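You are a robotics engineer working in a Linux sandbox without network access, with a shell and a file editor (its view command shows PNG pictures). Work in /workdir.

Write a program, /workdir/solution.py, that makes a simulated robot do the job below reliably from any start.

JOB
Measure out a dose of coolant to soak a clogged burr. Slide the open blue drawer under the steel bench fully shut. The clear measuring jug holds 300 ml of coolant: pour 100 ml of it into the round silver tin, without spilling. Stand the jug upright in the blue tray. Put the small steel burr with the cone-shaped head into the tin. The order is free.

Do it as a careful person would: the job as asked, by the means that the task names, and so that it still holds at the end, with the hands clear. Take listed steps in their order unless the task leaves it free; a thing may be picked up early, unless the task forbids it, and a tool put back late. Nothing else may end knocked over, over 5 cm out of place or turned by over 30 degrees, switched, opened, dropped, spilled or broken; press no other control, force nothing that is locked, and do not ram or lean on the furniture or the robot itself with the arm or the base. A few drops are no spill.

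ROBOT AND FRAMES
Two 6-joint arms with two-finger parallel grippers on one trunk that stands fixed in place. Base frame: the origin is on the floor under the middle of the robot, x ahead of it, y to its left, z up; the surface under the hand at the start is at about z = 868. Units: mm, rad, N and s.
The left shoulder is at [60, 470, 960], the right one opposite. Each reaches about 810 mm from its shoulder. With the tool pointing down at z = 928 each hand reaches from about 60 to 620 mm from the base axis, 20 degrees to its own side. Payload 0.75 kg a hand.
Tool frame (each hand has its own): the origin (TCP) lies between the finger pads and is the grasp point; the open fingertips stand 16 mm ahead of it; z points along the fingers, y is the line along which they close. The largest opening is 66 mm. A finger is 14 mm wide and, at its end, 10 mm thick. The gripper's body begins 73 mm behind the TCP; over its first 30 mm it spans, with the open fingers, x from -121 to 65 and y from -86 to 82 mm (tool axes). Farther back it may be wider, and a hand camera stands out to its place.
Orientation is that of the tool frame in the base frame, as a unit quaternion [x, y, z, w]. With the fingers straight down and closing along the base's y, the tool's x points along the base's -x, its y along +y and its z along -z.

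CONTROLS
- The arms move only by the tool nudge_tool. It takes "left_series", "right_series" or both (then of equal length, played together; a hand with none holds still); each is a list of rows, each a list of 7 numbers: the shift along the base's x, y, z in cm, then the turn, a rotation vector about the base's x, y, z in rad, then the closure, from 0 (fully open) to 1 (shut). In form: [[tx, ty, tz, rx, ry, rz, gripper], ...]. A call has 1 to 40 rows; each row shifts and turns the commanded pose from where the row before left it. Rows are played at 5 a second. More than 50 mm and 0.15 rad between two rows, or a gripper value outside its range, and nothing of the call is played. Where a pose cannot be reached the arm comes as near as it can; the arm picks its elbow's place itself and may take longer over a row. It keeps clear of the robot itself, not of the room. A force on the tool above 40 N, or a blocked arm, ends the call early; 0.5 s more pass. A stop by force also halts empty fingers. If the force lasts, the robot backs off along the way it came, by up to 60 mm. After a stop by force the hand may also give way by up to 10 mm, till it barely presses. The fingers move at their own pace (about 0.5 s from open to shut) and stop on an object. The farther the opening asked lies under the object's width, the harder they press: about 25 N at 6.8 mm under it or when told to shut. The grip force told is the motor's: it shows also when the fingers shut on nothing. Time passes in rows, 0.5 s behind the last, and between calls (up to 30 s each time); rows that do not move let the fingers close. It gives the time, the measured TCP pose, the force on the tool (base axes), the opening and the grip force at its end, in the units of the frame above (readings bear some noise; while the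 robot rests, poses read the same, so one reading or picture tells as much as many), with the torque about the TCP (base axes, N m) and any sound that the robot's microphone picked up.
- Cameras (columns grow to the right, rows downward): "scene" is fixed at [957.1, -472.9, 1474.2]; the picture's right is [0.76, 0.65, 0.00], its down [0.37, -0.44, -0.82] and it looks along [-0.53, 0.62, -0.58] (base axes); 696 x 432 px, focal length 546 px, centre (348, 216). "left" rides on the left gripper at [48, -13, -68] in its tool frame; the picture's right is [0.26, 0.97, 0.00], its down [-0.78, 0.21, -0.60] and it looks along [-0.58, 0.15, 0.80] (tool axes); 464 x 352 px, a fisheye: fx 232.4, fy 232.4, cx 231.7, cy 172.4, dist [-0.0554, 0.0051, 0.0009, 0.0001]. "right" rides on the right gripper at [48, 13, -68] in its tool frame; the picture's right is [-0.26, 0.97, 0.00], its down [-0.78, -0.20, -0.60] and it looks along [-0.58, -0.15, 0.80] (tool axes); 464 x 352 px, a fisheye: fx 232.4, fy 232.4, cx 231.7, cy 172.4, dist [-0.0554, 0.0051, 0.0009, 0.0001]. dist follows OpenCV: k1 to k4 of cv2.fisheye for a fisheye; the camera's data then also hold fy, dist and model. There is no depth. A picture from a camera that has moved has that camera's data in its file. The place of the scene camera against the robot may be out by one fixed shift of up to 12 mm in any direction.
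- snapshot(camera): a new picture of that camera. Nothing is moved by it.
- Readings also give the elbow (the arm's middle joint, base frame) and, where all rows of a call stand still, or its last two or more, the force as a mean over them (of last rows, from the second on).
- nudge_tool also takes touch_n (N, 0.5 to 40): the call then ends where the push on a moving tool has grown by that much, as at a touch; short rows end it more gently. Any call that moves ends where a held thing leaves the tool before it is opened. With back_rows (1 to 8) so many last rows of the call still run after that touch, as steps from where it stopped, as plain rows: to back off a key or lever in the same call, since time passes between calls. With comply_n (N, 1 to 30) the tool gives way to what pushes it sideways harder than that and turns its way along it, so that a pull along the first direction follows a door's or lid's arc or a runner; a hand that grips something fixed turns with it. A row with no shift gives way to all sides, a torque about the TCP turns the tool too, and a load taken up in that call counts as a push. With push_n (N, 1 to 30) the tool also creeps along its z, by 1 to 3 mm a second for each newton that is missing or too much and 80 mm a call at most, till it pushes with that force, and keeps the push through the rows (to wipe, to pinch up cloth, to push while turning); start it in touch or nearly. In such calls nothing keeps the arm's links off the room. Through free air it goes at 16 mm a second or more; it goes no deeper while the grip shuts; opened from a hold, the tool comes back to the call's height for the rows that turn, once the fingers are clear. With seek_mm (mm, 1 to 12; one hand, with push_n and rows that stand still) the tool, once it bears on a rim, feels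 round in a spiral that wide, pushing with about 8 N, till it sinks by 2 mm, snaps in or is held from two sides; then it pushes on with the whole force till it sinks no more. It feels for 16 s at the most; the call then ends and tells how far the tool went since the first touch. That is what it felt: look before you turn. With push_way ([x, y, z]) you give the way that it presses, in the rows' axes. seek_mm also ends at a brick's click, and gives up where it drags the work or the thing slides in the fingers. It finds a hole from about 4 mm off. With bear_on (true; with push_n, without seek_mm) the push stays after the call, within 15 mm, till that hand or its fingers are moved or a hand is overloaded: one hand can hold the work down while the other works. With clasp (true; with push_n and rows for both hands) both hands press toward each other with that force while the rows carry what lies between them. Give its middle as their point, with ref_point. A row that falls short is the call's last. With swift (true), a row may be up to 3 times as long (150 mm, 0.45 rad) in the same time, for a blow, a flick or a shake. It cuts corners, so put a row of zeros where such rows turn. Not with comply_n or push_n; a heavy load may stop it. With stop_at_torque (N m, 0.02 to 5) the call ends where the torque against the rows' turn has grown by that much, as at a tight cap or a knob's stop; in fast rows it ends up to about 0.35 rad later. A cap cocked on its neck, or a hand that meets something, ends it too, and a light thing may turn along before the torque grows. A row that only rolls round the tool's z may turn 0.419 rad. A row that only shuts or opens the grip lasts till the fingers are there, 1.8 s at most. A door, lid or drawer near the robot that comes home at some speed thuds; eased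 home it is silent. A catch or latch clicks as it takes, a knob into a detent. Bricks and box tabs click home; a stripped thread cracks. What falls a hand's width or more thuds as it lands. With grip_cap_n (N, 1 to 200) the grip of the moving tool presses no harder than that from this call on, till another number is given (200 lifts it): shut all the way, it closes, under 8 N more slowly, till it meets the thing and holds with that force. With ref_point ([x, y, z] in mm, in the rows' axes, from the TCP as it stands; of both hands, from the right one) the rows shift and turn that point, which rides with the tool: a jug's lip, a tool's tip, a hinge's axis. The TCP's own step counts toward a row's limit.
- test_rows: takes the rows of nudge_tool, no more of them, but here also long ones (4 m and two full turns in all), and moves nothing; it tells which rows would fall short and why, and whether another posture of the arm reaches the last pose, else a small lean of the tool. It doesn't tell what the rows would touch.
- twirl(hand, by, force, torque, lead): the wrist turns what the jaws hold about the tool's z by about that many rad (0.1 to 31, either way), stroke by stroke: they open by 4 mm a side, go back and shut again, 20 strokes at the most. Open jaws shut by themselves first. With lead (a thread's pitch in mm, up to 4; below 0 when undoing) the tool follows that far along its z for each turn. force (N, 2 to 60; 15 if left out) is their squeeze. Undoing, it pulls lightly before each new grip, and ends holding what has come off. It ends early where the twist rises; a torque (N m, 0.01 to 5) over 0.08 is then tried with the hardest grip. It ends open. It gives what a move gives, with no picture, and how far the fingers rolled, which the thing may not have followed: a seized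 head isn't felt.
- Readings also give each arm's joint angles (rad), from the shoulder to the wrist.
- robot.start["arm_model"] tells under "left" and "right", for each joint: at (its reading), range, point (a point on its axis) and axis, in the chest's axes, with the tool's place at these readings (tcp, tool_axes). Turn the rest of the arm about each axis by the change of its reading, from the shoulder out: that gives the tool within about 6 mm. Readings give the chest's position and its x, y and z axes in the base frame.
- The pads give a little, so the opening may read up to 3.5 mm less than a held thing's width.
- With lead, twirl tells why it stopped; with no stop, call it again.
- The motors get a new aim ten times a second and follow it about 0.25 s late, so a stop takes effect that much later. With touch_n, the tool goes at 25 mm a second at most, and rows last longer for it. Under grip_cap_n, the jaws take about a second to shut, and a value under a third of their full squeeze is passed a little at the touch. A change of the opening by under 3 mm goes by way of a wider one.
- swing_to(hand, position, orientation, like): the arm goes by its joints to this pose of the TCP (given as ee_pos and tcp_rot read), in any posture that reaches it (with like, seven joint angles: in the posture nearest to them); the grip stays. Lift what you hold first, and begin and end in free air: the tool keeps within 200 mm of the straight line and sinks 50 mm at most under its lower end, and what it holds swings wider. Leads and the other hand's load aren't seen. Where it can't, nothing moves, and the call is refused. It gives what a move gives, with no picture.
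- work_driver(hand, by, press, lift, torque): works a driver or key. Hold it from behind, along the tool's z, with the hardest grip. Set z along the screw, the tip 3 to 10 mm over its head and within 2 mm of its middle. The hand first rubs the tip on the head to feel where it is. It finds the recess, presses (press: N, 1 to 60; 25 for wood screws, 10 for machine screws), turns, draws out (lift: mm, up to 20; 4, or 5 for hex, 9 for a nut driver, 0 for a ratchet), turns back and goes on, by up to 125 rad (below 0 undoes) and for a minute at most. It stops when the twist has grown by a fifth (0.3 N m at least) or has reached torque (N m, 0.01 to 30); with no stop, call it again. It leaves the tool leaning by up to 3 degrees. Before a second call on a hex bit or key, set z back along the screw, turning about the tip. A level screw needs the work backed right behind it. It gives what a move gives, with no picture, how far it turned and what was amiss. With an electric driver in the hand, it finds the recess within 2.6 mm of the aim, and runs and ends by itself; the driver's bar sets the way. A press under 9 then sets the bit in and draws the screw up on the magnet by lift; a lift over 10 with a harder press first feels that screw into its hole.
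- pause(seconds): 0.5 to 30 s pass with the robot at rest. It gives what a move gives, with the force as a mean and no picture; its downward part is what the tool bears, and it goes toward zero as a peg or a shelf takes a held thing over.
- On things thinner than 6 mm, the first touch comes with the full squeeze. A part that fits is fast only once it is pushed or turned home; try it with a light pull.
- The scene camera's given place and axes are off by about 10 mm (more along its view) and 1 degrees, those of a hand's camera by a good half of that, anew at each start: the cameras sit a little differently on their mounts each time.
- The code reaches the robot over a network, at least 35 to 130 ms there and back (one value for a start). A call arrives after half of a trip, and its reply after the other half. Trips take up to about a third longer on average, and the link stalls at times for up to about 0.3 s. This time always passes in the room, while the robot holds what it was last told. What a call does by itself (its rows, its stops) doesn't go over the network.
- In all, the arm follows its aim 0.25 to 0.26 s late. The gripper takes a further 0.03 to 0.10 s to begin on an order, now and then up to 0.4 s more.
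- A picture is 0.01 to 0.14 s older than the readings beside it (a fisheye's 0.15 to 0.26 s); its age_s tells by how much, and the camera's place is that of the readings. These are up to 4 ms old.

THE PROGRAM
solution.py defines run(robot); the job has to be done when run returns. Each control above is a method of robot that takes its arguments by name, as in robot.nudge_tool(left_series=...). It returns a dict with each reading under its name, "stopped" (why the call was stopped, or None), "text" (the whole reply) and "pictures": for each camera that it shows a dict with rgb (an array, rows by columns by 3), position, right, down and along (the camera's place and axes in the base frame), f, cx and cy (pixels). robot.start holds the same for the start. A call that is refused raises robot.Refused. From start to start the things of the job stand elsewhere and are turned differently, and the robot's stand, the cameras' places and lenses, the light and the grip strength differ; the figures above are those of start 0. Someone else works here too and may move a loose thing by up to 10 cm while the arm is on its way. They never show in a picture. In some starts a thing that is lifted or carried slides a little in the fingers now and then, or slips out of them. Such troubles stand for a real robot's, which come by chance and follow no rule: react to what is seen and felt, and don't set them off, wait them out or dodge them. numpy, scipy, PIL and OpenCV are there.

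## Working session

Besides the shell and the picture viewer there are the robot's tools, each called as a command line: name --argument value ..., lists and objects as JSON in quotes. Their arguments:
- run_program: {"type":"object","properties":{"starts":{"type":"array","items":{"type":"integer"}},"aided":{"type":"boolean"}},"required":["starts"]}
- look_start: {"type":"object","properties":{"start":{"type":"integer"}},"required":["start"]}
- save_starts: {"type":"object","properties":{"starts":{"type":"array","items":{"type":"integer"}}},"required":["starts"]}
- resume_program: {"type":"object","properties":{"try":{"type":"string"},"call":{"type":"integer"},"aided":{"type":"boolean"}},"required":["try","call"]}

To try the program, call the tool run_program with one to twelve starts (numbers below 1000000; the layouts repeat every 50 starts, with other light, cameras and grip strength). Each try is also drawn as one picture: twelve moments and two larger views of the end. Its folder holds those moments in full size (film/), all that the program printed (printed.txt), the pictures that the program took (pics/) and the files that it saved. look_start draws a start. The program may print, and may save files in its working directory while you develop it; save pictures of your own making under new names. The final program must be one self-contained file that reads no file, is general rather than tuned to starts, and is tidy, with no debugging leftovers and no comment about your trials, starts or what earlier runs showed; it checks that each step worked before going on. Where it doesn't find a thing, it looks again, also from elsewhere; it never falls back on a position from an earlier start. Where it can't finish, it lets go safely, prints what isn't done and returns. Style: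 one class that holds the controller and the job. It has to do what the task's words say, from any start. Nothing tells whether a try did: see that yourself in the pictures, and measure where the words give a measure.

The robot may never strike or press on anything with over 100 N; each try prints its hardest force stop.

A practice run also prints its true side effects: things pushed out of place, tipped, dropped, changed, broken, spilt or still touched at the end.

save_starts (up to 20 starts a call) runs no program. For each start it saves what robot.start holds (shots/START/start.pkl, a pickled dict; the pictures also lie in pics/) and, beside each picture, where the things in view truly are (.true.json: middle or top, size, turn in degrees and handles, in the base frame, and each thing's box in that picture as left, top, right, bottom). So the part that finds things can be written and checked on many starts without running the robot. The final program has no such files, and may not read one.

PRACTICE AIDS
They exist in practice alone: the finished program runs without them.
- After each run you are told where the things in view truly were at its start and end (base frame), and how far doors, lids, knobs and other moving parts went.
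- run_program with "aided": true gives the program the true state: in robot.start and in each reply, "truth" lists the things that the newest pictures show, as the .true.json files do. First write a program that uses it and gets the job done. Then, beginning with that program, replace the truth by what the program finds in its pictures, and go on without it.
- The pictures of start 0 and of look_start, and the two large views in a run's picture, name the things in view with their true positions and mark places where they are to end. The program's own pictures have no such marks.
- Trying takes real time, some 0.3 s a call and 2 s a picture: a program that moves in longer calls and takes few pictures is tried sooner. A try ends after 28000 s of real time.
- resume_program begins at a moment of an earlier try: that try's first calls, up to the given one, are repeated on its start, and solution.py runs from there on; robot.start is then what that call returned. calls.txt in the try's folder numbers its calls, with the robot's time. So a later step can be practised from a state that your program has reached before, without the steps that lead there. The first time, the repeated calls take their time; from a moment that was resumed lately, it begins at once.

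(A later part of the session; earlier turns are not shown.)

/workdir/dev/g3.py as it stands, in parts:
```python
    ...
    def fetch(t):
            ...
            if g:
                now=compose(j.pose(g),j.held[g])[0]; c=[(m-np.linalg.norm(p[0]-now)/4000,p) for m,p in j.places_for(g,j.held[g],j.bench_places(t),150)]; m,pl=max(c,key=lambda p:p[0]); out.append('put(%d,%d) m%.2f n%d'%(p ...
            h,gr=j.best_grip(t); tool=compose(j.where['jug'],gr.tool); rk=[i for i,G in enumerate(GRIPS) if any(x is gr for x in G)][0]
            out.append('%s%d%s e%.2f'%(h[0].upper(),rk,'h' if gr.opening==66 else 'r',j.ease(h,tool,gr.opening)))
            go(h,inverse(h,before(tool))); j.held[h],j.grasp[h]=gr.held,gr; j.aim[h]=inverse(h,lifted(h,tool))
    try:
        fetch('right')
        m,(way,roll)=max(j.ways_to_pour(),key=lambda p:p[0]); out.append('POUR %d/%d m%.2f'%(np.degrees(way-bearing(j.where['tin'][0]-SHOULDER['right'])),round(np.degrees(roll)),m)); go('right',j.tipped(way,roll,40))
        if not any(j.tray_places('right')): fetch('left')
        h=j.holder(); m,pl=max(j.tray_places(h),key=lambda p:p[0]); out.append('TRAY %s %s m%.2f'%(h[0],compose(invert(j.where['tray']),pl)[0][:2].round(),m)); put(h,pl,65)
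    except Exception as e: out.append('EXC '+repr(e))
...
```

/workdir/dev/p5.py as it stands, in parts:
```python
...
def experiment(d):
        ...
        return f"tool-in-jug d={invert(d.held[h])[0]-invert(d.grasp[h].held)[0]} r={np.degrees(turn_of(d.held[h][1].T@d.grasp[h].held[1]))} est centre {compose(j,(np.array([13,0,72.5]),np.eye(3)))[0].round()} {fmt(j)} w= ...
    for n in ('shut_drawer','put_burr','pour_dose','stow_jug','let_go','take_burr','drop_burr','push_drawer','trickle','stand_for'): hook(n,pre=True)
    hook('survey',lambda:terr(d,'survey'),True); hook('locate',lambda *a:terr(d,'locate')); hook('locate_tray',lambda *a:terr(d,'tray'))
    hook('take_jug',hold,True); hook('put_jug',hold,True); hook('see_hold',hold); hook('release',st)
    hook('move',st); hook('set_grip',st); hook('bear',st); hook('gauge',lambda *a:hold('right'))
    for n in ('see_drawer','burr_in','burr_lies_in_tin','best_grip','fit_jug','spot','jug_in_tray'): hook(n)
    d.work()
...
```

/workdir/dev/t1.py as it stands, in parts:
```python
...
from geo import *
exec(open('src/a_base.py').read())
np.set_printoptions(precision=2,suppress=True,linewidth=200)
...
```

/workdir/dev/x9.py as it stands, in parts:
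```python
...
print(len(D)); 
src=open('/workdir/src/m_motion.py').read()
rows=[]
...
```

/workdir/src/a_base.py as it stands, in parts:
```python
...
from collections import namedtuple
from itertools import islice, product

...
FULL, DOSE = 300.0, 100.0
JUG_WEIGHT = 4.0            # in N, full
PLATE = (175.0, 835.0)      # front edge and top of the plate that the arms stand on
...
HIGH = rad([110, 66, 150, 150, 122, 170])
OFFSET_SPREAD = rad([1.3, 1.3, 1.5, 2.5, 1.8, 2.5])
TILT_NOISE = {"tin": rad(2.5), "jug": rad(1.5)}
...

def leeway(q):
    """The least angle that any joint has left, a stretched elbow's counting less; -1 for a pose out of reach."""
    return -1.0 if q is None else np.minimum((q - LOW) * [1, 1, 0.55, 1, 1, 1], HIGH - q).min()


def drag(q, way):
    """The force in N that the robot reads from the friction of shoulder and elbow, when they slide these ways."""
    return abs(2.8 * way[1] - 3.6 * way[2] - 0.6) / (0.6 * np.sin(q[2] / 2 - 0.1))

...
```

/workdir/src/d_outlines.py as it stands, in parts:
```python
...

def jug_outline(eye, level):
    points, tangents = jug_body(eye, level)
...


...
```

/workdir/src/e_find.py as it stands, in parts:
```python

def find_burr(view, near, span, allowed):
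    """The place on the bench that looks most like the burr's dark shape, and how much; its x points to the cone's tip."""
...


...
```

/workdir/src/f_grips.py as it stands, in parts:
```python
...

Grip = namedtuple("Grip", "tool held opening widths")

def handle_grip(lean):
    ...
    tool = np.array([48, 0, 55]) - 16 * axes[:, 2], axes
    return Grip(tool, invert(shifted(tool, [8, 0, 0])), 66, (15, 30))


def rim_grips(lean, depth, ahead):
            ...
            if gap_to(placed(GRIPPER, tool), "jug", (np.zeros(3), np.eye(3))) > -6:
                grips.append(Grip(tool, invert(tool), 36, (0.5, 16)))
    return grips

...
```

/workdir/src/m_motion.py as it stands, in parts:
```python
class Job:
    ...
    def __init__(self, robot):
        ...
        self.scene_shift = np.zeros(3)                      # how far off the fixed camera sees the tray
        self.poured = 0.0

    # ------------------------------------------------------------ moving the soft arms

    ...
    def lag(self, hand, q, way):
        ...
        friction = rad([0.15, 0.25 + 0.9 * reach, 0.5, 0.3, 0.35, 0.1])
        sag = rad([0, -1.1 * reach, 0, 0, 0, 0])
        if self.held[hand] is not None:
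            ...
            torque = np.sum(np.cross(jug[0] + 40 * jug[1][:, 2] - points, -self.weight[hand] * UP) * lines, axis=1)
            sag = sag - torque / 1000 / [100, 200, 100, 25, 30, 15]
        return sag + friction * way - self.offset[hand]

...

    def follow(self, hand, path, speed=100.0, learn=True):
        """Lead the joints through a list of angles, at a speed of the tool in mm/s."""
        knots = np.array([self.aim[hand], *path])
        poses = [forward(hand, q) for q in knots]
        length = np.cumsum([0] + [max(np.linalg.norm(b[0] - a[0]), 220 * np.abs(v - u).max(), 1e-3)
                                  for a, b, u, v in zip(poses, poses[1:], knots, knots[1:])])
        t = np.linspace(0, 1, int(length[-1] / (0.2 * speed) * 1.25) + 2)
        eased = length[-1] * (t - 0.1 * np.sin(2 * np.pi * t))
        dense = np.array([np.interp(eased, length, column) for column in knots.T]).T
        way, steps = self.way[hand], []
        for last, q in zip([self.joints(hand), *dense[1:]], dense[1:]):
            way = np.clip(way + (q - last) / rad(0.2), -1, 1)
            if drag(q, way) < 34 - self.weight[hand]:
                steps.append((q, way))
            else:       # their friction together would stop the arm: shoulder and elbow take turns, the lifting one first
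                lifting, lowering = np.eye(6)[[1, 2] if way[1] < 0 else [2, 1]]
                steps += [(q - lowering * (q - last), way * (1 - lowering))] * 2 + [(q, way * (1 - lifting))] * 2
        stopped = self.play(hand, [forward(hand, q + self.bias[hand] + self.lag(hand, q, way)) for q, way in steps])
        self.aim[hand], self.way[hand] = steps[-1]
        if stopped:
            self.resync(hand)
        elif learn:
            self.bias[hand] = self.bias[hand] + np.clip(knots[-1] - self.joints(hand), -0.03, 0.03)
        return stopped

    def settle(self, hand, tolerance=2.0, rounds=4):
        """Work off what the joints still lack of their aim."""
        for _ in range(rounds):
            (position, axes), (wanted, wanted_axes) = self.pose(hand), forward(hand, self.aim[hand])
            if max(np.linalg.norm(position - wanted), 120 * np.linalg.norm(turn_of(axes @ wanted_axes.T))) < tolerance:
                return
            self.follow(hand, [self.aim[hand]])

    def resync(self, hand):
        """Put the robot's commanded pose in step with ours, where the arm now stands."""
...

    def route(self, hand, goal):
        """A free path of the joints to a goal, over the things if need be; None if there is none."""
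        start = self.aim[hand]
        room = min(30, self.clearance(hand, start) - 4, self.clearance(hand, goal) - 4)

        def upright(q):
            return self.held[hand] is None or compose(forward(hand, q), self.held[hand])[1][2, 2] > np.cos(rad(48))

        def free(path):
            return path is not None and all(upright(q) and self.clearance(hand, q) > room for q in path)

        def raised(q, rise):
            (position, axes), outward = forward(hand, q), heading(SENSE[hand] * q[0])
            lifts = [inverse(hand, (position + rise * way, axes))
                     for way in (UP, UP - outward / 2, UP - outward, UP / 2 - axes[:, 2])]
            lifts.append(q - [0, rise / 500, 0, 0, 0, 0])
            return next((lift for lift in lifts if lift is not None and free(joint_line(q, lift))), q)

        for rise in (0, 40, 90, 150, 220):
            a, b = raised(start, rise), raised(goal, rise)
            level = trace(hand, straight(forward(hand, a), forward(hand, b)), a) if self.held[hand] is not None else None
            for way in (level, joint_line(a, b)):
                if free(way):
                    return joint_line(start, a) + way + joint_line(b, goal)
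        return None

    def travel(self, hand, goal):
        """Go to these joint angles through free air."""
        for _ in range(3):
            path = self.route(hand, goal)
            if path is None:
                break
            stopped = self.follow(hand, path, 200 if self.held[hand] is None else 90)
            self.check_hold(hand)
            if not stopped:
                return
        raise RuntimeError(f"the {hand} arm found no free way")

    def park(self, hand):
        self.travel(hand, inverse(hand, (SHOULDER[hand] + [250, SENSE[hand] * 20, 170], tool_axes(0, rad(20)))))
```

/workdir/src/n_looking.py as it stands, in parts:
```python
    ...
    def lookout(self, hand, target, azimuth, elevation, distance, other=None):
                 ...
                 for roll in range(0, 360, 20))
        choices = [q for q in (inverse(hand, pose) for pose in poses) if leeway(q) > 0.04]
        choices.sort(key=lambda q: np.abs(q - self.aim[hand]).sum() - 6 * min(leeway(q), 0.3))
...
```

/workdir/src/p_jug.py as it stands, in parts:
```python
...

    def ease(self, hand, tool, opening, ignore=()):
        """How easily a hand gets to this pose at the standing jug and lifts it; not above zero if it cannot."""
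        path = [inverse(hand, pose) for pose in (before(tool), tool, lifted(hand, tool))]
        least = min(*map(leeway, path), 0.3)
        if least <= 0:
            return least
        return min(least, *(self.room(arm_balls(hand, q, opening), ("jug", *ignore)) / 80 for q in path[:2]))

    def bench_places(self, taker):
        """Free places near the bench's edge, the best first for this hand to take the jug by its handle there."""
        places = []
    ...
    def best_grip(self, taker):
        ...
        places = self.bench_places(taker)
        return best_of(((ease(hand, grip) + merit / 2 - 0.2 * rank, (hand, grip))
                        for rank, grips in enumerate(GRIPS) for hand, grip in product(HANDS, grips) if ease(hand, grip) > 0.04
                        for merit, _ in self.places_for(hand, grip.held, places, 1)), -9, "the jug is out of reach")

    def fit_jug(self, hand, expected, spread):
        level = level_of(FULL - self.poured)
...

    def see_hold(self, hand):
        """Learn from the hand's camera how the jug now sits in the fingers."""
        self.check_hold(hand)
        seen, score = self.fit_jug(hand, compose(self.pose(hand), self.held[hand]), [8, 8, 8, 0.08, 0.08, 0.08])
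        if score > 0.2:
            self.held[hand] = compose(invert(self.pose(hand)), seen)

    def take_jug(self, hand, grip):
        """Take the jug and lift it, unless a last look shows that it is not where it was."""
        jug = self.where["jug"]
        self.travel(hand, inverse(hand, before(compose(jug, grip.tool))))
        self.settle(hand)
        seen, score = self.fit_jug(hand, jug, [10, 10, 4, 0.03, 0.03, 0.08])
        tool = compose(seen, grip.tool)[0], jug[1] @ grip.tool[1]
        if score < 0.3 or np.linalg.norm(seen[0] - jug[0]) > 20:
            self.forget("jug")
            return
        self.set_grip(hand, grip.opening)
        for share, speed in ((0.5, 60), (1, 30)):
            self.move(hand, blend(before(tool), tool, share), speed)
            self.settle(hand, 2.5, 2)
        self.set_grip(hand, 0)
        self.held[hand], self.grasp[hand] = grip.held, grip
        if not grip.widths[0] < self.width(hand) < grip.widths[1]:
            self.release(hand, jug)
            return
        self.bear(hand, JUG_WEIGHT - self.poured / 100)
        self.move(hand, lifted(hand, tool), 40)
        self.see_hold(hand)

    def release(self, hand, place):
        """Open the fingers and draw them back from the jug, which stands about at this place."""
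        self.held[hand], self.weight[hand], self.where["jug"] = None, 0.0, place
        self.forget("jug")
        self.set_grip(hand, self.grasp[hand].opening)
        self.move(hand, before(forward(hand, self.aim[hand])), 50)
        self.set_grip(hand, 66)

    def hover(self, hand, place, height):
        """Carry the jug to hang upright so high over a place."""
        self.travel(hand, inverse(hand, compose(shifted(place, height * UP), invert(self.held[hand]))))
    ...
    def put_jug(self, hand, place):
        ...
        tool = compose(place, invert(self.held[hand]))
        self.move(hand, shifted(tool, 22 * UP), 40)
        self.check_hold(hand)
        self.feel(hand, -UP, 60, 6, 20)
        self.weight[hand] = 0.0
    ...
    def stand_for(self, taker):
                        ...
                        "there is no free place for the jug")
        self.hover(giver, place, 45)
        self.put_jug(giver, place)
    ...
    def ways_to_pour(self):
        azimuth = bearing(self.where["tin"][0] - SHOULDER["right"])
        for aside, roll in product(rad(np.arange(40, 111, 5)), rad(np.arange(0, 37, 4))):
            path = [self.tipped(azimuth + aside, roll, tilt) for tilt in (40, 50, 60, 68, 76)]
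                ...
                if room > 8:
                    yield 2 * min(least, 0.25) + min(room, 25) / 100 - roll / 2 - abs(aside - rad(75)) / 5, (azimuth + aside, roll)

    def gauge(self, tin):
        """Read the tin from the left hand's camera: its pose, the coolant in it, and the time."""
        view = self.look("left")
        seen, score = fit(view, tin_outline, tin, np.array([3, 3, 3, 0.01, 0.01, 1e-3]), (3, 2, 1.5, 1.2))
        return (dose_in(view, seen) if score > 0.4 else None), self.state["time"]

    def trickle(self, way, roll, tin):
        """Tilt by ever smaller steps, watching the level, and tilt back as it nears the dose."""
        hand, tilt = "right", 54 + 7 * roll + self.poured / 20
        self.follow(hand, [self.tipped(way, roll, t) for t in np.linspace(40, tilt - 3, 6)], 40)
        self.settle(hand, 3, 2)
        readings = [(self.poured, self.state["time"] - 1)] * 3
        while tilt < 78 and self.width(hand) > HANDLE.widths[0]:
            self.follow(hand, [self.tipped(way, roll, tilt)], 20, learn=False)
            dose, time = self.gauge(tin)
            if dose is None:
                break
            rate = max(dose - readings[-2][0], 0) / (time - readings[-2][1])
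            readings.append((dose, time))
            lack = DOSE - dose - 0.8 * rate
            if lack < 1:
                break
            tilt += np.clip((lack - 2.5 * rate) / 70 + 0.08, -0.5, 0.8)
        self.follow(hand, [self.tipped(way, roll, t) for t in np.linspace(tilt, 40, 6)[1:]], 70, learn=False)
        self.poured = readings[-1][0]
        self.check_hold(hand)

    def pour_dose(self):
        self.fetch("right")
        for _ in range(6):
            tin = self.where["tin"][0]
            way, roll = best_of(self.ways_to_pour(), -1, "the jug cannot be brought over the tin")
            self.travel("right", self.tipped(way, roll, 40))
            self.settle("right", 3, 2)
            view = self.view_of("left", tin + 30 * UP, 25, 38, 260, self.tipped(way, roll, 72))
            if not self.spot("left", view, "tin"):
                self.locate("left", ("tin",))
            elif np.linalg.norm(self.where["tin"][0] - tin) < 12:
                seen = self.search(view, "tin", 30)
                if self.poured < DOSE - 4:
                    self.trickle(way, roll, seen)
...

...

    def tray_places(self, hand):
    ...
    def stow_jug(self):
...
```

```bash
cd /workdir/dev
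cat > y1.py <<'E'
from ed import *
sub('a_base.py','from itertools import islice, product','from itertools import groupby, islice, product')
redef('a_base.py','leeway','''
def leeway(q):
    """The least angle that any joint has left, a stretched elbow's counting less; -1 for a pose out of reach."""
    if q is None:
        return -1.0
    elbow = np.interp(q[2], [LOW[2], STRETCHED, rad(80), HIGH[2]], [0, 0.08, 0.3, 1.5])
    return min(elbow, *(q - LOW), *(HIGH - q))
''','')
redef('a_base.py','drag','''
def hoisted(hand, q, height):
    """Joint angles with the tool about so much higher and turned as before, shoulder and elbow both lifting it."""
    if q is None:
        return None
    _, points, tool = chain(hand, q)
    lift = np.array([0, 1, 0.4, 0, 0, 0]) * height / (np.linalg.norm(points[3] - points[0]) + 110)
    return inverse(hand, shifted(tool, chain(hand, q - lift)[1][3] - points[3]))


def stairs(path, stretched):
    """A path on which a stretched arm's shoulder and elbow lift together and then lower together, step by step.

    Sliding against each other there, their friction would read as a force that stops the arm.
    """
    def jams(k):
        return min(path[k - 1][2], path[k][2]) < stretched and np.prod((path[k] - path[k - 1])[1:3]) <= 0

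    steps = [path[0]]
    for jammed, run in groupby(range(1, len(path)), jams):
        run = np.array([steps[-1], *(path[k] for k in run)])
        size = np.max(np.abs(run[-1] - run[0])[1:3] / rad([5, 9]))
        if not jammed or size < 0.3:
            steps += list(run[1:])
            continue
        for share in np.linspace(0, len(run) - 1, int(size) + 2)[1:]:
            end = np.array([np.interp(share, np.arange(len(run)), column) for column in run.T])
            top = (steps[-1] + end) / 2
            top[1:3] = np.minimum(steps[-1], end)[1:3] - rad([0.8, 1.8])
            steps += [top, end]
    return steps
''','')
sub('a_base.py','OFFSET_SPREAD =','STRETCHED = rad(56)         # the elbow, below which a loaded arm has to move with care\nOFFSET_SPREAD =')
sub('m_motion.py','rad([0, -1.1 * reach, 0, 0, 0, 0])','rad([0, -1.4 * reach, 0, 0, 0, 0])')
sub('m_motion.py','''            sag = sag - torque / 1000 / [100, 200, 100, 25, 30, 15]
''','''            sag = sag - torque / 1000 / [100, 200, 130, 25, 30, 15]
            friction[1] += abs(torque[1]) / 1000 / 350
''')
redef('m_motion.py','follow','''
    def follow(self, hand, path, speed=100.0, learn=True):
        """Lead the joints through a list of angles, at a speed of the tool in mm/s."""
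        stretched = STRETCHED - (0 if self.weight[hand] else rad(8))
        knots = np.array(stairs([self.aim[hand], *path], stretched))
        poses = [forward(hand, q) for q in knots]
        length = np.cumsum([0] + [max(np.linalg.norm(b[0] - a[0]), 220 * np.abs(v - u).max(), 1e-3)
                                  for a, b, u, v in zip(poses, poses[1:], knots, knots[1:])])
        t = np.linspace(0, 1, int(length[-1] / (0.2 * speed) * 1.25) + 2)
        eased = length[-1] * (t - 0.1 * np.sin(2 * np.pi * t))
        dense = np.array([np.interp(eased, length, column) for column in knots.T]).T
        way, commands = self.way[hand], []
        for last, q in zip([self.joints(hand), *dense[1:]], dense[1:]):
            way = np.clip(way + (q - last) / rad(0.2), -1, 1)
            if q[2] < stretched:
                way[1:3] = np.sign(way[1] + way[2] / 2)
            commands.append(forward(hand, q + self.bias[hand] + self.lag(hand, q, way)))
        stopped = self.play(hand, commands)
        self.aim[hand], self.way[hand] = knots[-1], way
        if stopped:
            self.resync(hand)
        elif learn:
            miss = np.clip(knots[-1] - self.joints(hand), -0.03, 0.03)
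            if knots[-1][2] < stretched:
                miss[1:3] = miss[1] + miss[2] / 2, 0
            self.bias[hand] = self.bias[hand] + miss
        return stopped

    def reach(self, hand, goal, speed):
        """Go a short way by the joints, going on after the stops that mere friction brings on a stretched arm."""
        for _ in range(4):
            if not self.follow(hand, joint_line(self.aim[hand], goal), speed) or self.aim[hand][2] > STRETCHED:
                return
''')
sub('m_motion.py','''        for _ in range(rounds):
            (position''','''        for _ in range(rounds if self.aim[hand][2] > STRETCHED - rad(8) else 0):
            (position''')
s=open('/workdir/src/m_motion.py').read(); a=s.index('    def route('); b=s.index('    def park(')
s=s[:a]+'''    def route(self, hand, goal):
        """A free path of the joints to a goal, over the things if need be; None if there is none."""
        start, loaded = self.aim[hand], self.held[hand] is not None
        least = min(30, self.clearance(hand, start) - 4, self.clearance(hand, goal) - 4)

        def upright(q):
            return not loaded or compose(forward(hand, q), self.held[hand])[1][2, 2] > np.cos(rad(48))

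        def free(path, room):
            return path is not None and all(upright(q) and self.clearance(hand, q) > room for q in path)

        def raised(q, rise):
            (position, axes), outward = forward(hand, q), heading(SENSE[hand] * q[0])
            lifts = [hoisted(hand, q, rise), *(inverse(hand, (position + rise * way, axes))
                                               for way in (UP, UP - outward, UP / 2 - axes[:, 2]))]
            lifts.append(q - [0, rise / 500, 0, 0, 0, 0])
            return next((lift for lift in lifts if lift is not None and free(joint_line(q, lift), least)), q)

        for room, rise in product((42, least) if loaded else (least,), (0, 40, 90, 150, 220)):
            a, b = raised(start, rise), raised(goal, rise)
            level = trace(hand, straight(forward(hand, a), forward(hand, b)), a) if loaded else None
            for way in (level, joint_line(a, b)):
                if free(way, room):
                    return joint_line(start, a) + way + joint_line(b, goal)
        return None

    def travel(self, hand, goal):
        """Go to these joint angles through free air."""
        patience = 8
        while patience > 0 and goal is not None:
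            path = self.route(hand, goal)
            if path is None:
                break
            stopped = self.follow(hand, path, 200 if self.held[hand] is None else 90)
            self.check_hold(hand)
            if not stopped:
                return
            patience -= 1 if self.aim[hand][2] < STRETCHED else 3
        raise RuntimeError(f"the {hand} arm found no free way")

'''+s[b:]
open('/workdir/src/m_motion.py','w').write(s)
sub('n_looking.py','leeway(q) > 0.04]','leeway(q) > 0.06]')
# outlines / finding
sub('d_outlines.py','def jug_outline(eye, level):','''def held_outline(eye):
    """What the camera of the hand that holds the handle sees of the jug: its foot, its floor and the handle's end."""
    facing, half = bearing(eye), np.arccos(49.2 / np.hypot(eye[0], eye[1]))
    middle, size = np.array([91.8, 0, 40.7]), np.array([5.4, 11.6, 12.7])
    sight = (eye - middle) / size
    side, angle = unit(np.cross(sight, UP)), np.linspace(0, np.pi, 30)[:, None]
    around = np.cos(angle) * side + np.sin(angle) * np.cross(unit(sight), side)
    end = middle + size * (sight / (sight @ sight) + np.sqrt(1 - 1 / (sight @ sight)) * around)
    return joined([*(arc(r, z, facing - half, facing + half, 30) for r, z in ((49.2, 0), (47.7, 3.6))),
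                   *flanks(eye, 49.2, 53.9, 70, 12)[:2], (end, unit(np.gradient(end, axis=0))),
                   *(line(point, point + [1.9, 0, 26], 10) for point in end[[0, -1]])])


def jug_outline(eye, level):''')
sub('e_find.py','def find_burr(','''def find_held(view, taken, last):
    """The pose of the jug that hangs by its handle, in a view in the tool frame: as last seen, or slid from as taken."""
    pivot, edges, guesses = np.array([56, 0, 55]), blur(view["edges"], 1.2), []
    shifts = np.mgrid[-8:9:2, -1.5:2:1.5, -18:8:1.5].reshape(3, -1).T @ taken[1].T
    for pitch in rad(np.arange(-4, 31, 2)):
        axes = taken[1] @ about_y(-pitch)
        foot = taken[0] + (taken[1] - axes) @ pivot
        points, tangents = (part @ axes.T for part in held_outline((view["eye"] - foot) @ axes))
        score = agreement(edges, *across(view, foot + shifts[:, None] + points, tangents)).mean(1)
        guesses.append((score.max(), (foot + shifts[score.argmax()], axes)))
    poses = [last] + [pose for _, pose in sorted(guesses, key=lambda pair: -pair[0])[:6]]
    fits = [fit(view, held_outline, pose, np.array([3, 1.5, 3, 0.015, 0.04, 0.015]), (3, 2, 1.5, 1.2)) for pose in poses]
    best = max(fits, key=lambda pair: pair[1])
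    return fits[0] if fits[0][1] > best[1] - 0.04 else best


def find_burr(''')
# grips
sub('f_grips.py','"tool held opening widths"','"tool held at_handle opening widths"')
sub('f_grips.py','[8, 0, 0])), 66, (15, 30))','[8, 0, 0])), True, 66, (15, 30))')
sub('f_grips.py','invert(tool), 36, (0.5, 16))','invert(tool), False, 36, (0.5, 18))')
redef('f_grips.py','lifted','''
def way_in(hand, grip, tool):
    """Joint angles on the way to a grip: along the fingers to the handle, but from above to the rim."""
    q = inverse(hand, tool)
    between = [inverse(hand, blend(before(tool), tool, 0.5))] if grip.at_handle else [hoisted(hand, q, 55), hoisted(hand, q, 24)]
    return [inverse(hand, before(tool)), *between, q]
''','')
redef('p_jug.py','ease','''
    def ease(self, hand, tool, opening, ignore=()):
        """How easily a hand gets to this pose at the standing jug and lifts it; not above zero if it cannot."""
        path = [inverse(hand, pose) for pose in (before(tool), tool)]
        least = min(*map(leeway, path), 0.3)
        least = min(least, leeway(hoisted(hand, path[1], CARRY))) if least > 0 else least
        if least <= 0:
            return least
        return min(least, *(self.room(arm_balls(hand, q, opening), ("jug", *ignore)) / 80 for q in path))
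''')
sub('a_base.py','JUG_WEIGHT =','CARRY = 60.0                # how high the jug is carried\nJUG_WEIGHT =')
sub('p_jug.py','for hand, grip in product(HANDS, grips) if ease(hand, grip) > 0.04','for hand, grip in product(HANDS, grips) if ease(hand, grip) > 0.01')
sub('p_jug.py','ease(hand, grip) + merit / 2 - 0.2 * rank','4 * min(ease(hand, grip), 0.07) + ease(hand, grip) + merit / 2 - 0.15 * rank')
s=open('/workdir/src/p_jug.py').read(); a=s.index('    def fit_jug('); b=s.index('    def release(')
s=s[:a]+'''    def see_hold(self, hand):
        """Learn from the hand's camera how the jug now hangs by its handle; tell whether it has slid."""
        self.check_hold(hand)
        if not self.grasp[hand].at_handle:
            return False
        view, (position, axes), last = self.look(hand), self.pose(hand), self.held[hand]
        view.update(eye=(view["eye"] - position) @ axes, axes=view["axes"] @ axes)
        seen, score = find_held(view, self.grasp[hand].held, last)
        feet = project(view, np.array([pose[0] + 49 * pose[1][:, 0] for pose in (seen, last)]))
        slid = score > 0.35 and np.linalg.norm(feet[0] - feet[1]) > 1.5
        if slid:
            self.held[hand] = seen
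        return slid

    def take_jug(self, hand, grip):
        """Take the jug and lift it, unless a last look shows that it is not where it was."""
        jug, level = self.where["jug"], level_of(FULL - self.poured)
        self.travel(hand, inverse(hand, before(compose(jug, grip.tool))))
        self.settle(hand)
        seen, score = fit(self.look(hand), lambda eye: jug_outline(eye, level), jug,
                          np.array([10, 10, 4, 0.03, 0.03, 0.08]), (10, 6, 4, 3, 2, 1.5))
        path = way_in(hand, grip, (compose(seen, grip.tool)[0], jug[1] @ grip.tool[1]))
        if score < 0.3 or np.linalg.norm(seen[0] - jug[0]) > 20 or min(map(leeway, path)) < 0:
            self.forget("jug")
            return
        self.set_grip(hand, grip.opening)
        for q in path[1:]:
            self.reach(hand, q, 30 if q is path[-1] else 60)
            self.settle(hand, 2.5, 2)
        self.set_grip(hand, 0)
        self.held[hand], self.grasp[hand] = grip.held, grip
        lifted = hoisted(hand, self.aim[hand], CARRY)
        if lifted is None or not grip.widths[0] < self.width(hand) < grip.widths[1]:
            self.release(hand, jug)
            return
        self.weight[hand] = JUG_WEIGHT - self.poured / 100
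        self.reach(hand, lifted, 40)
        self.see_hold(hand)

'''+s[b:]
a=s.index('    def gauge('); b=s.index('    # ------------------------------------------------------------ the tray')
s=s[:a]+'''    def gauge(self, tin):
        """The coolant in the tin in ml, as the left hand's camera sees it; None if the tin has left this pose."""
        doses = []
        while not doses or (len(doses) < 3 and doses[0] > 0.8 * DOSE):
            view = self.look("left")
            seen, score = fit(view, tin_outline, tin, np.array([3, 3, 3, 0.01, 0.01, 1e-3]), (3, 2, 1.5, 1.2))
            if score < 0.4:
                return None
            doses.append(dose_in(view, seen))
        return np.median(doses)

    def instalments(self, way, roll, tin):
        """Tilt a little farther each time, reading the tin in between, when the jug is tilted back and the coolant at rest."""
        def tip(*tilts, speed):
            if self.follow("right", [self.tipped(way, roll, t) for t in np.linspace(*tilts, 5)[1:]], speed, learn=False):
                raise RuntimeError("the arm was stopped in pouring")

        rest, peak = 40, self.peak + 4 * roll
        while self.poured < DOSE - 3.5 and peak < 72:
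            tip(rest, peak - 4, speed=40)
            tip(peak - 4, peak, speed=20)
            self.call("pause", seconds=2.5)
            rest, self.peak = peak - 6, max(self.peak, peak - 4 * roll - 3.5)
            tip(peak, rest, speed=30)
            self.call("pause", seconds=1.5)
            dose = self.gauge(tin)
            if dose is None:
                break
            flowing, self.poured = dose > self.poured + 3, dose
            if self.see_hold("right"):
                break
            peak += np.clip((DOSE - dose - 5 * flowing) / 27, 0 if flowing else 0.25, 2.2)
        self.follow("right", joint_line(self.aim["right"], self.ready), 50)

    def pour_dose(self):
        self.fetch("right")
        for _ in range(8):
            tin = self.where["tin"][0]
            way, roll = best_of(self.ways_to_pour(), -1, "the jug cannot be brought over the tin")
            self.ready = self.tipped(way, roll, 40)
            self.travel("right", self.ready)
            self.settle("right", 3, 2)
            view = self.view_of("left", tin + 60 * UP, 25, 38, 280, self.tipped(way, roll, 72))
            if not self.spot("left", view, "tin"):
                self.locate("left", ("tin",))
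                continue
            seen = self.search(view, "tin", 30)
            dose = None if seen is None else self.gauge(seen)
            if dose is None or self.see_hold("right") or np.linalg.norm(self.where["tin"][0] - tin) > 12:
                continue
            self.poured = dose
            self.instalments(way, roll, seen)
            if self.poured >= DOSE - 3.5:
                return
        raise RuntimeError(f"the tin holds only about {self.poured:.0f} ml")

'''+s[b:]
s=s.replace('self.hover(giver, place, 45)','self.hover(giver, place, CARRY)').replace('shifted(tool, 22 * UP), 40)','shifted(tool, 30 * UP), 40)').replace('self.feel(hand, -UP, 60, 6, 20)','self.feel(hand, -UP, 64, 6, 20)')
s=s.replace('np.arange(0, 37, 4)','np.arange(0, 25, 4)').replace('- roll / 2 - abs(aside','- 1.2 * roll ** 2 - abs(aside').replace('2 * min(least, 0.25) + min(room, 25)','2 * min(least, 0.2) + min(room, 25)')
s=s.replace('shifted(tool, 65 * UP))))','shifted(tool, 85 * UP))))').replace('self.hover(hand, place, 65)','self.hover(hand, place, 85)')
open('/workdir/src/p_jug.py','w').write(s)
sub('m_motion.py','        self.poured = 0.0\n','        self.poured = 0.0\n        self.peak = 56.0                                    # a tilt in degrees at which nothing runs yet\n')
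redef('m_motion.py','bear','')
E
python y1.py; cd ..; sed -i "s/'push_drawer','trickle','stand_for'/'push_drawer','instalments','stand_for'/; s/hook('bear',st); //; s/'fit_jug',//; s/hook('move',st);/hook('move',st); hook('reach',lambda h,*a:st(h)+' q3=%.0f'%np.degrees(d.aim[h][2]));/" dev/p5.py; sed -i "s/j.aim\[h\]=inverse(h,lifted(h,tool))/j.aim[h]=hoisted(h,inverse(h,tool),CARRY); out.append('q3=%d'%np.degrees(inverse(h,tool)[2]))/; s/put(g,pl,35)/put(g,pl,CARRY)/; s/put(h,pl,65)/put(h,pl,85)/; s/round(np.degrees(roll)),m))/round(np.degrees(roll)),m)+' q3=%d'%np.degrees(j.tipped(way,roll,66)[2]))/" dev/g3.py; sed -n '/def set_grip/,/def balls/p' src/m_motion.py; cd dev; (python g3.py $(seq 0 19) | grep -v '^ \|^left\|^right' > /tmp/g3a.txt &  python g3.py $(seq 20 39) | grep -v '^ \|^left\|^right' > /tmp/g3b.txt; wait); cat /tmp/g3a.txt /tmp/g3b.txt
```

```text
    def set_grip(self, hand, opening):
        self.grip[hand] = float(np.clip(1 - opening / 66, 0, 1))
        self.play(hand, [self.sent[hand]] * 2)


    # ------------------------------------------------------------ finding a free way

    def balls(self, hand, q, opening=None):
0 L0h e0.15 | q3=65 | put(80,10) m0.65 n150 | R0h e0.22 | q3=73 | POUR 74/24 m0.31 q3=69 | put(80,10) m0.60 n150 | L0h e0.28 | q3=79 | TRAY l [0. 0.] m0.70 8s
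1 R1r e0.05 | q3=45 | put(200,-260) m0.45 n150 | R0h e0.30 | q3=83 | POUR 75/0 m0.62 q3=82 | put(80,-50) m0.58 n67 | L0h e0.22 | q3=74 | TRAY l [0. 0.] m0.70 10s
2 R1r e0.25 | q3=76 | put(80,-80) m0.64 n150 | R0h e0.30 | q3=86 | POUR 75/16 m0.48 q3=71 | put(80,-50) m0.59 n150 | L0h e0.22 | q3=74 | TRAY l [0. 0.] m0.70 11s
3 R1r e0.05 | q3=45 | put(80,-140) m0.78 n150 | R0h e0.30 | q3=106 | POUR 75/16 m0.52 q3=75 | put(80,-50) m0.47 n112 | L0h e0.16 | q3=66 | TRAY l [0. 0.] m0.70 8s
4 R0h e0.05 | q3=44 | POUR 75/12 m0.56 q3=75 | put(80,-50) m0.57 n107 | L0h e0.22 | q3=74 | TRAY l [66.  0.] m0.65 6s
5 R0h e0.30 | q3=91 | POUR 75/8 m0.59 q3=74 | put(80,-50) m0.46 n34 | L0h e0.16 | q3=66 | TRAY l [0. 0.] m0.70 3s
6 R2r e0.01 | q3=30 | put(80,-260) m0.59 n147 | R0h e0.30 | q3=91 | POUR 75/24 m0.37 q3=72 | put(80,70) m0.46 n63 | L0h e0.25 | q3=77 | TRAY l [0. 0.] m0.70 7s
7 R0h e0.25 | q3=76 | POUR 75/12 m0.56 q3=75 | put(80,-50) m0.59 n92 | L0h e0.22 | q3=74 | TRAY l [0. 0.] m0.70 4s
8 R2r e0.06 | q3=54 | put(80,-50) m0.63 n95 | R0h e0.30 | q3=99 | POUR 75/20 m0.46 q3=74 | put(80,-50) m0.49 n122 | L0h e0.16 | q3=66 | TRAY l [0. 0.] m0.70 7s
9 R2r e0.03 | q3=37 | put(80,-170) m0.26 n146 | R0h e0.13 | q3=74 | POUR 74/24 m0.24 q3=66 | put(80,-50) m0.48 n77 | L0h e0.16 | q3=66 | TRAY l [0. 0.] m0.70 6s
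10 R2r e0.03 | q3=36 | put(80,-260) m0.64 n150 | R0h e0.30 | q3=93 | POUR 75/16 m0.49 q3=72 | put(80,70) m0.57 n93 | L0h e0.30 | q3=83 | TRAY l [0. 0.] m0.70 8s
11 R1r e0.14 | q3=64 | put(80,-110) m0.03 n137 | R1r e0.17 | q3=74 | put(80,-110) m0.69 n104 | R0h e0.30 | q3=106 | POUR 75/16 m0.50 q3=72 | put(80,-50) m0.48 n80 | L0h e0.16 | q3=66 | TRAY l [0. 0.] m0.70 14s
12 R0h e0.21 | q3=72 | POUR 75/20 m0.41 q3=70 | put(80,-50) m0.59 n116 | L0h e0.22 | q3=74 | TRAY l [0. 0.] m0.70 5s
13 R3r e0.03 | q3=39 | put(80,-110) m0.03 n124 | R1r e0.14 | q3=67 | put(80,-110) m0.62 n45 | R0h e0.30 | q3=94 | POUR 75/24 m0.29 q3=68 | put(80,10) m0.31 n49 | L0h e0.14 | q3=64 | TRAY l [88. 20.] m0.43 9s
14 R1r e0.30 | q3=92 | put(80,-200) m0.76 n150 | R0h e0.30 | q3=114 | POUR 74/12 m0.53 q3=72 | put(80,-50) m0.56 n150 | L0h e0.22 | q3=74 | TRAY l [0. 0.] m0.70 17s
15 R0h e0.17 | q3=67 | POUR 75/0 m0.62 q3=73 | put(80,-50) m0.59 n79 | L0h e0.22 | q3=74 | TRAY l [0. 0.] m0.70 5s
16 R1r e0.07 | q3=55 | put(80,-260) m0.56 n150 | R0h e0.30 | q3=93 | POUR 75/8 m0.59 q3=75 | put(80,40) m0.55 n107 | L0h e0.22 | q3=74 | TRAY l [0. 0.] m0.70 11s
17 L0h e0.22 | q3=95 | put(80,10) m0.72 n150 | R0h e0.26 | q3=77 | POUR 75/0 m0.62 q3=74 | put(80,10) m0.66 n150 | L0h e0.30 | q3=84 | TRAY l [0. 0.] m0.70 12s
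18 L0h e0.30 | q3=97 | put(80,10) m0.67 n150 | R0h e0.22 | q3=73 | POUR 75/16 m0.52 q3=75 | put(80,-50) m0.55 n150 | L0h e0.22 | q3=74 | TRAY l [0. 0.] m0.70 12s
19 R3r e0.02 | q3=34 | put(80,-260) m0.69 n147 | R0h e0.26 | q3=134 | POUR 75/24 m0.35 q3=71 | put(80,40) m0.57 n83 | L0h e0.22 | q3=74 | TRAY l [0. 0.] m0.70 6s
20 R0h e0.29 | q3=90 | POUR 74/20 m0.44 q3=72 | put(80,-50) m0.49 n70 | L0h e0.16 | q3=66 | TRAY l [0. 0.] m0.67 4s
21 R0h e0.13 | q3=63 | POUR 74/8 m0.59 q3=77 | put(80,-20) m0.50 n56 | L0h e0.18 | q3=69 | TRAY l [0. 0.] m0.70 4s
22 L0h e0.24 | q3=75 | put(80,-20) m0.55 n124 | R0h e0.25 | q3=76 | POUR 75/12 m0.56 q3=73 | put(80,10) m0.48 n115 | L0h e0.22 | q3=73 | TRAY l [0. 0.] m0.70 8s
23 R0h e0.20 | q3=74 | POUR 75/20 m0.44 q3=72 | put(80,-50) m0.59 n150 | L0h e0.22 | q3=74 | TRAY l [0. 0.] m0.70 5s
24 R3r e0.04 | q3=40 | put(80,-20) m0.74 n120 | R0h e0.30 | q3=94 | POUR 75/16 m0.51 q3=73 | put(80,-50) m0.49 n92 | L0h e0.16 | q3=66 | TRAY l [ 0. 20.] m0.48 7s
25 L0h e0.21 | q3=72 | put(80,-20) m0.56 n110 | R0h e0.25 | q3=76 | POUR 75/16 m0.52 q3=75 | put(80,-50) m0.49 n60 | L0h e0.16 | q3=66 | TRAY l [0. 0.] m0.70 8s
26 L0h e0.08 | q3=58 | put(80,-20) m0.56 n98 | R0h e0.25 | q3=76 | POUR 75/20 m0.46 q3=73 | put(80,-50) m0.49 n67 | L0h e0.16 | q3=66 | TRAY l [ 0. 20.] m0.59 6s
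27 R1r e0.30 | q3=100 | put(80,-230) m0.74 n150 | R0h e0.30 | q3=104 | POUR 75/12 m0.54 q3=72 | put(80,-110) m0.51 n77 | L0h e0.15 | q3=66 | TRAY l [0. 0.] m0.70 10s
28 R0h e0.30 | q3=89 | POUR 75/24 m0.24 q3=66 | put(80,-50) m0.49 n55 | L0h e0.16 | q3=66 | TRAY l [-22.  -0.] m0.66 3s
29 L0h e0.12 | q3=62 | put(80,-20) m0.55 n103 | R0h e0.25 | q3=76 | POUR 75/24 m0.21 q3=64 | put(80,-50) m0.48 n69 | L0h e0.16 | q3=66 | TRAY l [0. 0.] m0.70 8s
30 L0h e0.20 | q3=75 | put(80,10) m0.66 n150 | R0h e0.22 | q3=73 | POUR 75/20 m0.40 q3=70 | put(80,-50) m0.58 n150 | L0h e0.22 | q3=74 | TRAY l [0. 0.] m0.70 10s
31 R1r e0.15 | q3=65 | put(80,-80) m0.33 n119 | R0h e0.23 | q3=94 | POUR 75/20 m0.46 q3=74 | put(80,-50) m0.59 n150 | L0h e0.22 | q3=74 | TRAY l [  0. -20.] m0.60 11s
32 R0h e0.30 | q3=98 | POUR 75/24 m0.21 q3=64 | put(80,-50) m0.47 n66 | L0h e0.16 | q3=66 | TRAY l [0. 0.] m0.70 4s
33 R0h e0.23 | q3=74 | POUR 75/12 m0.55 q3=72 | put(80,-50) m0.47 n39 | L0h e0.16 | q3=66 | TRAY l [0. 0.] m0.70 4s
34 R1r e0.30 | q3=87 | put(80,-80) m0.64 n150 | R0h e0.28 | q3=81 | POUR 74/0 m0.62 q3=79 | put(80,-50) m0.57 n150 | L0h e0.22 | q3=74 | TRAY l [0. 0.] m0.70 11s
35 R0h e0.30 | q3=91 | POUR 75/12 m0.56 q3=73 | put(80,-50) m0.58 n84 | L0h e0.22 | q3=74 | TRAY l [66.  0.] m0.63 5s
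36 R2h e0.03 | q3=39 | put(200,-110) m0.81 n150 | R0h e0.30 | q3=87 | POUR 74/12 m0.54 q3=72 | put(80,-50) m0.48 n71 | L0h e0.16 | q3=66 | TRAY l [0. 0.] m0.70 8s
37 R0h e0.03 | q3=39 | POUR 75/8 m0.57 q3=72 | put(80,-50) m0.59 n150 | L0h e0.22 | q3=74 | TRAY l [0. 0.] m0.70 8s
38 R1r e0.30 | q3=81 | put(80,-200) m0.68 n150 | R0h e0.30 | q3=103 | POUR 74/16 m0.48 q3=71 | put(80,-50) m0.57 n150 | L0h e0.22 | q3=74 | TRAY l [0. 0.] m0.70 13s
39 R1r e0.30 | q3=86 | put(80,-230) m0.72 n150 | R0h e0.30 | q3=99 | POUR 74/16 m0.49 q3=72 | put(80,-50) m0.56 n145 | L0h e0.22 | q3=74 | TRAY l [0. 0.] m0.70 12s
```

```bash
cd /workdir; wc -l src/*.py; cat dev/build.sh; ls runs | tail -30
```

```text
  191 src/a_base.py
   38 src/b_shapes.py
  107 src/c_vision.py
  173 src/d_outlines.py
  110 src/e_find.py
   58 src/f_grips.py
  211 src/m_motion.py
  158 src/n_looking.py
  158 src/o_drawer_burr.py
  248 src/p_jug.py
   30 src/r_job.py
    4 src/z_run.py
 1486 total
#!/bin/sh
# usage: build.sh [dev files...]  -> solution.py
cd /workdir; cat $(ls src/[a-y]_*.py) "$@" > solution.py; python -m py_compile solution.py && wc -l solution.py
002_start1
004_start7
005_start7
006_start7
007_start7
008_start7
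009_start12
009_start7
010_start7
011_start7
012_start25
012_start26
013_start3
013_start8
014_start7
014_start8
015_start1
015_start10
015_start7
015_start8
016_start10
017_start10
018_start10
```

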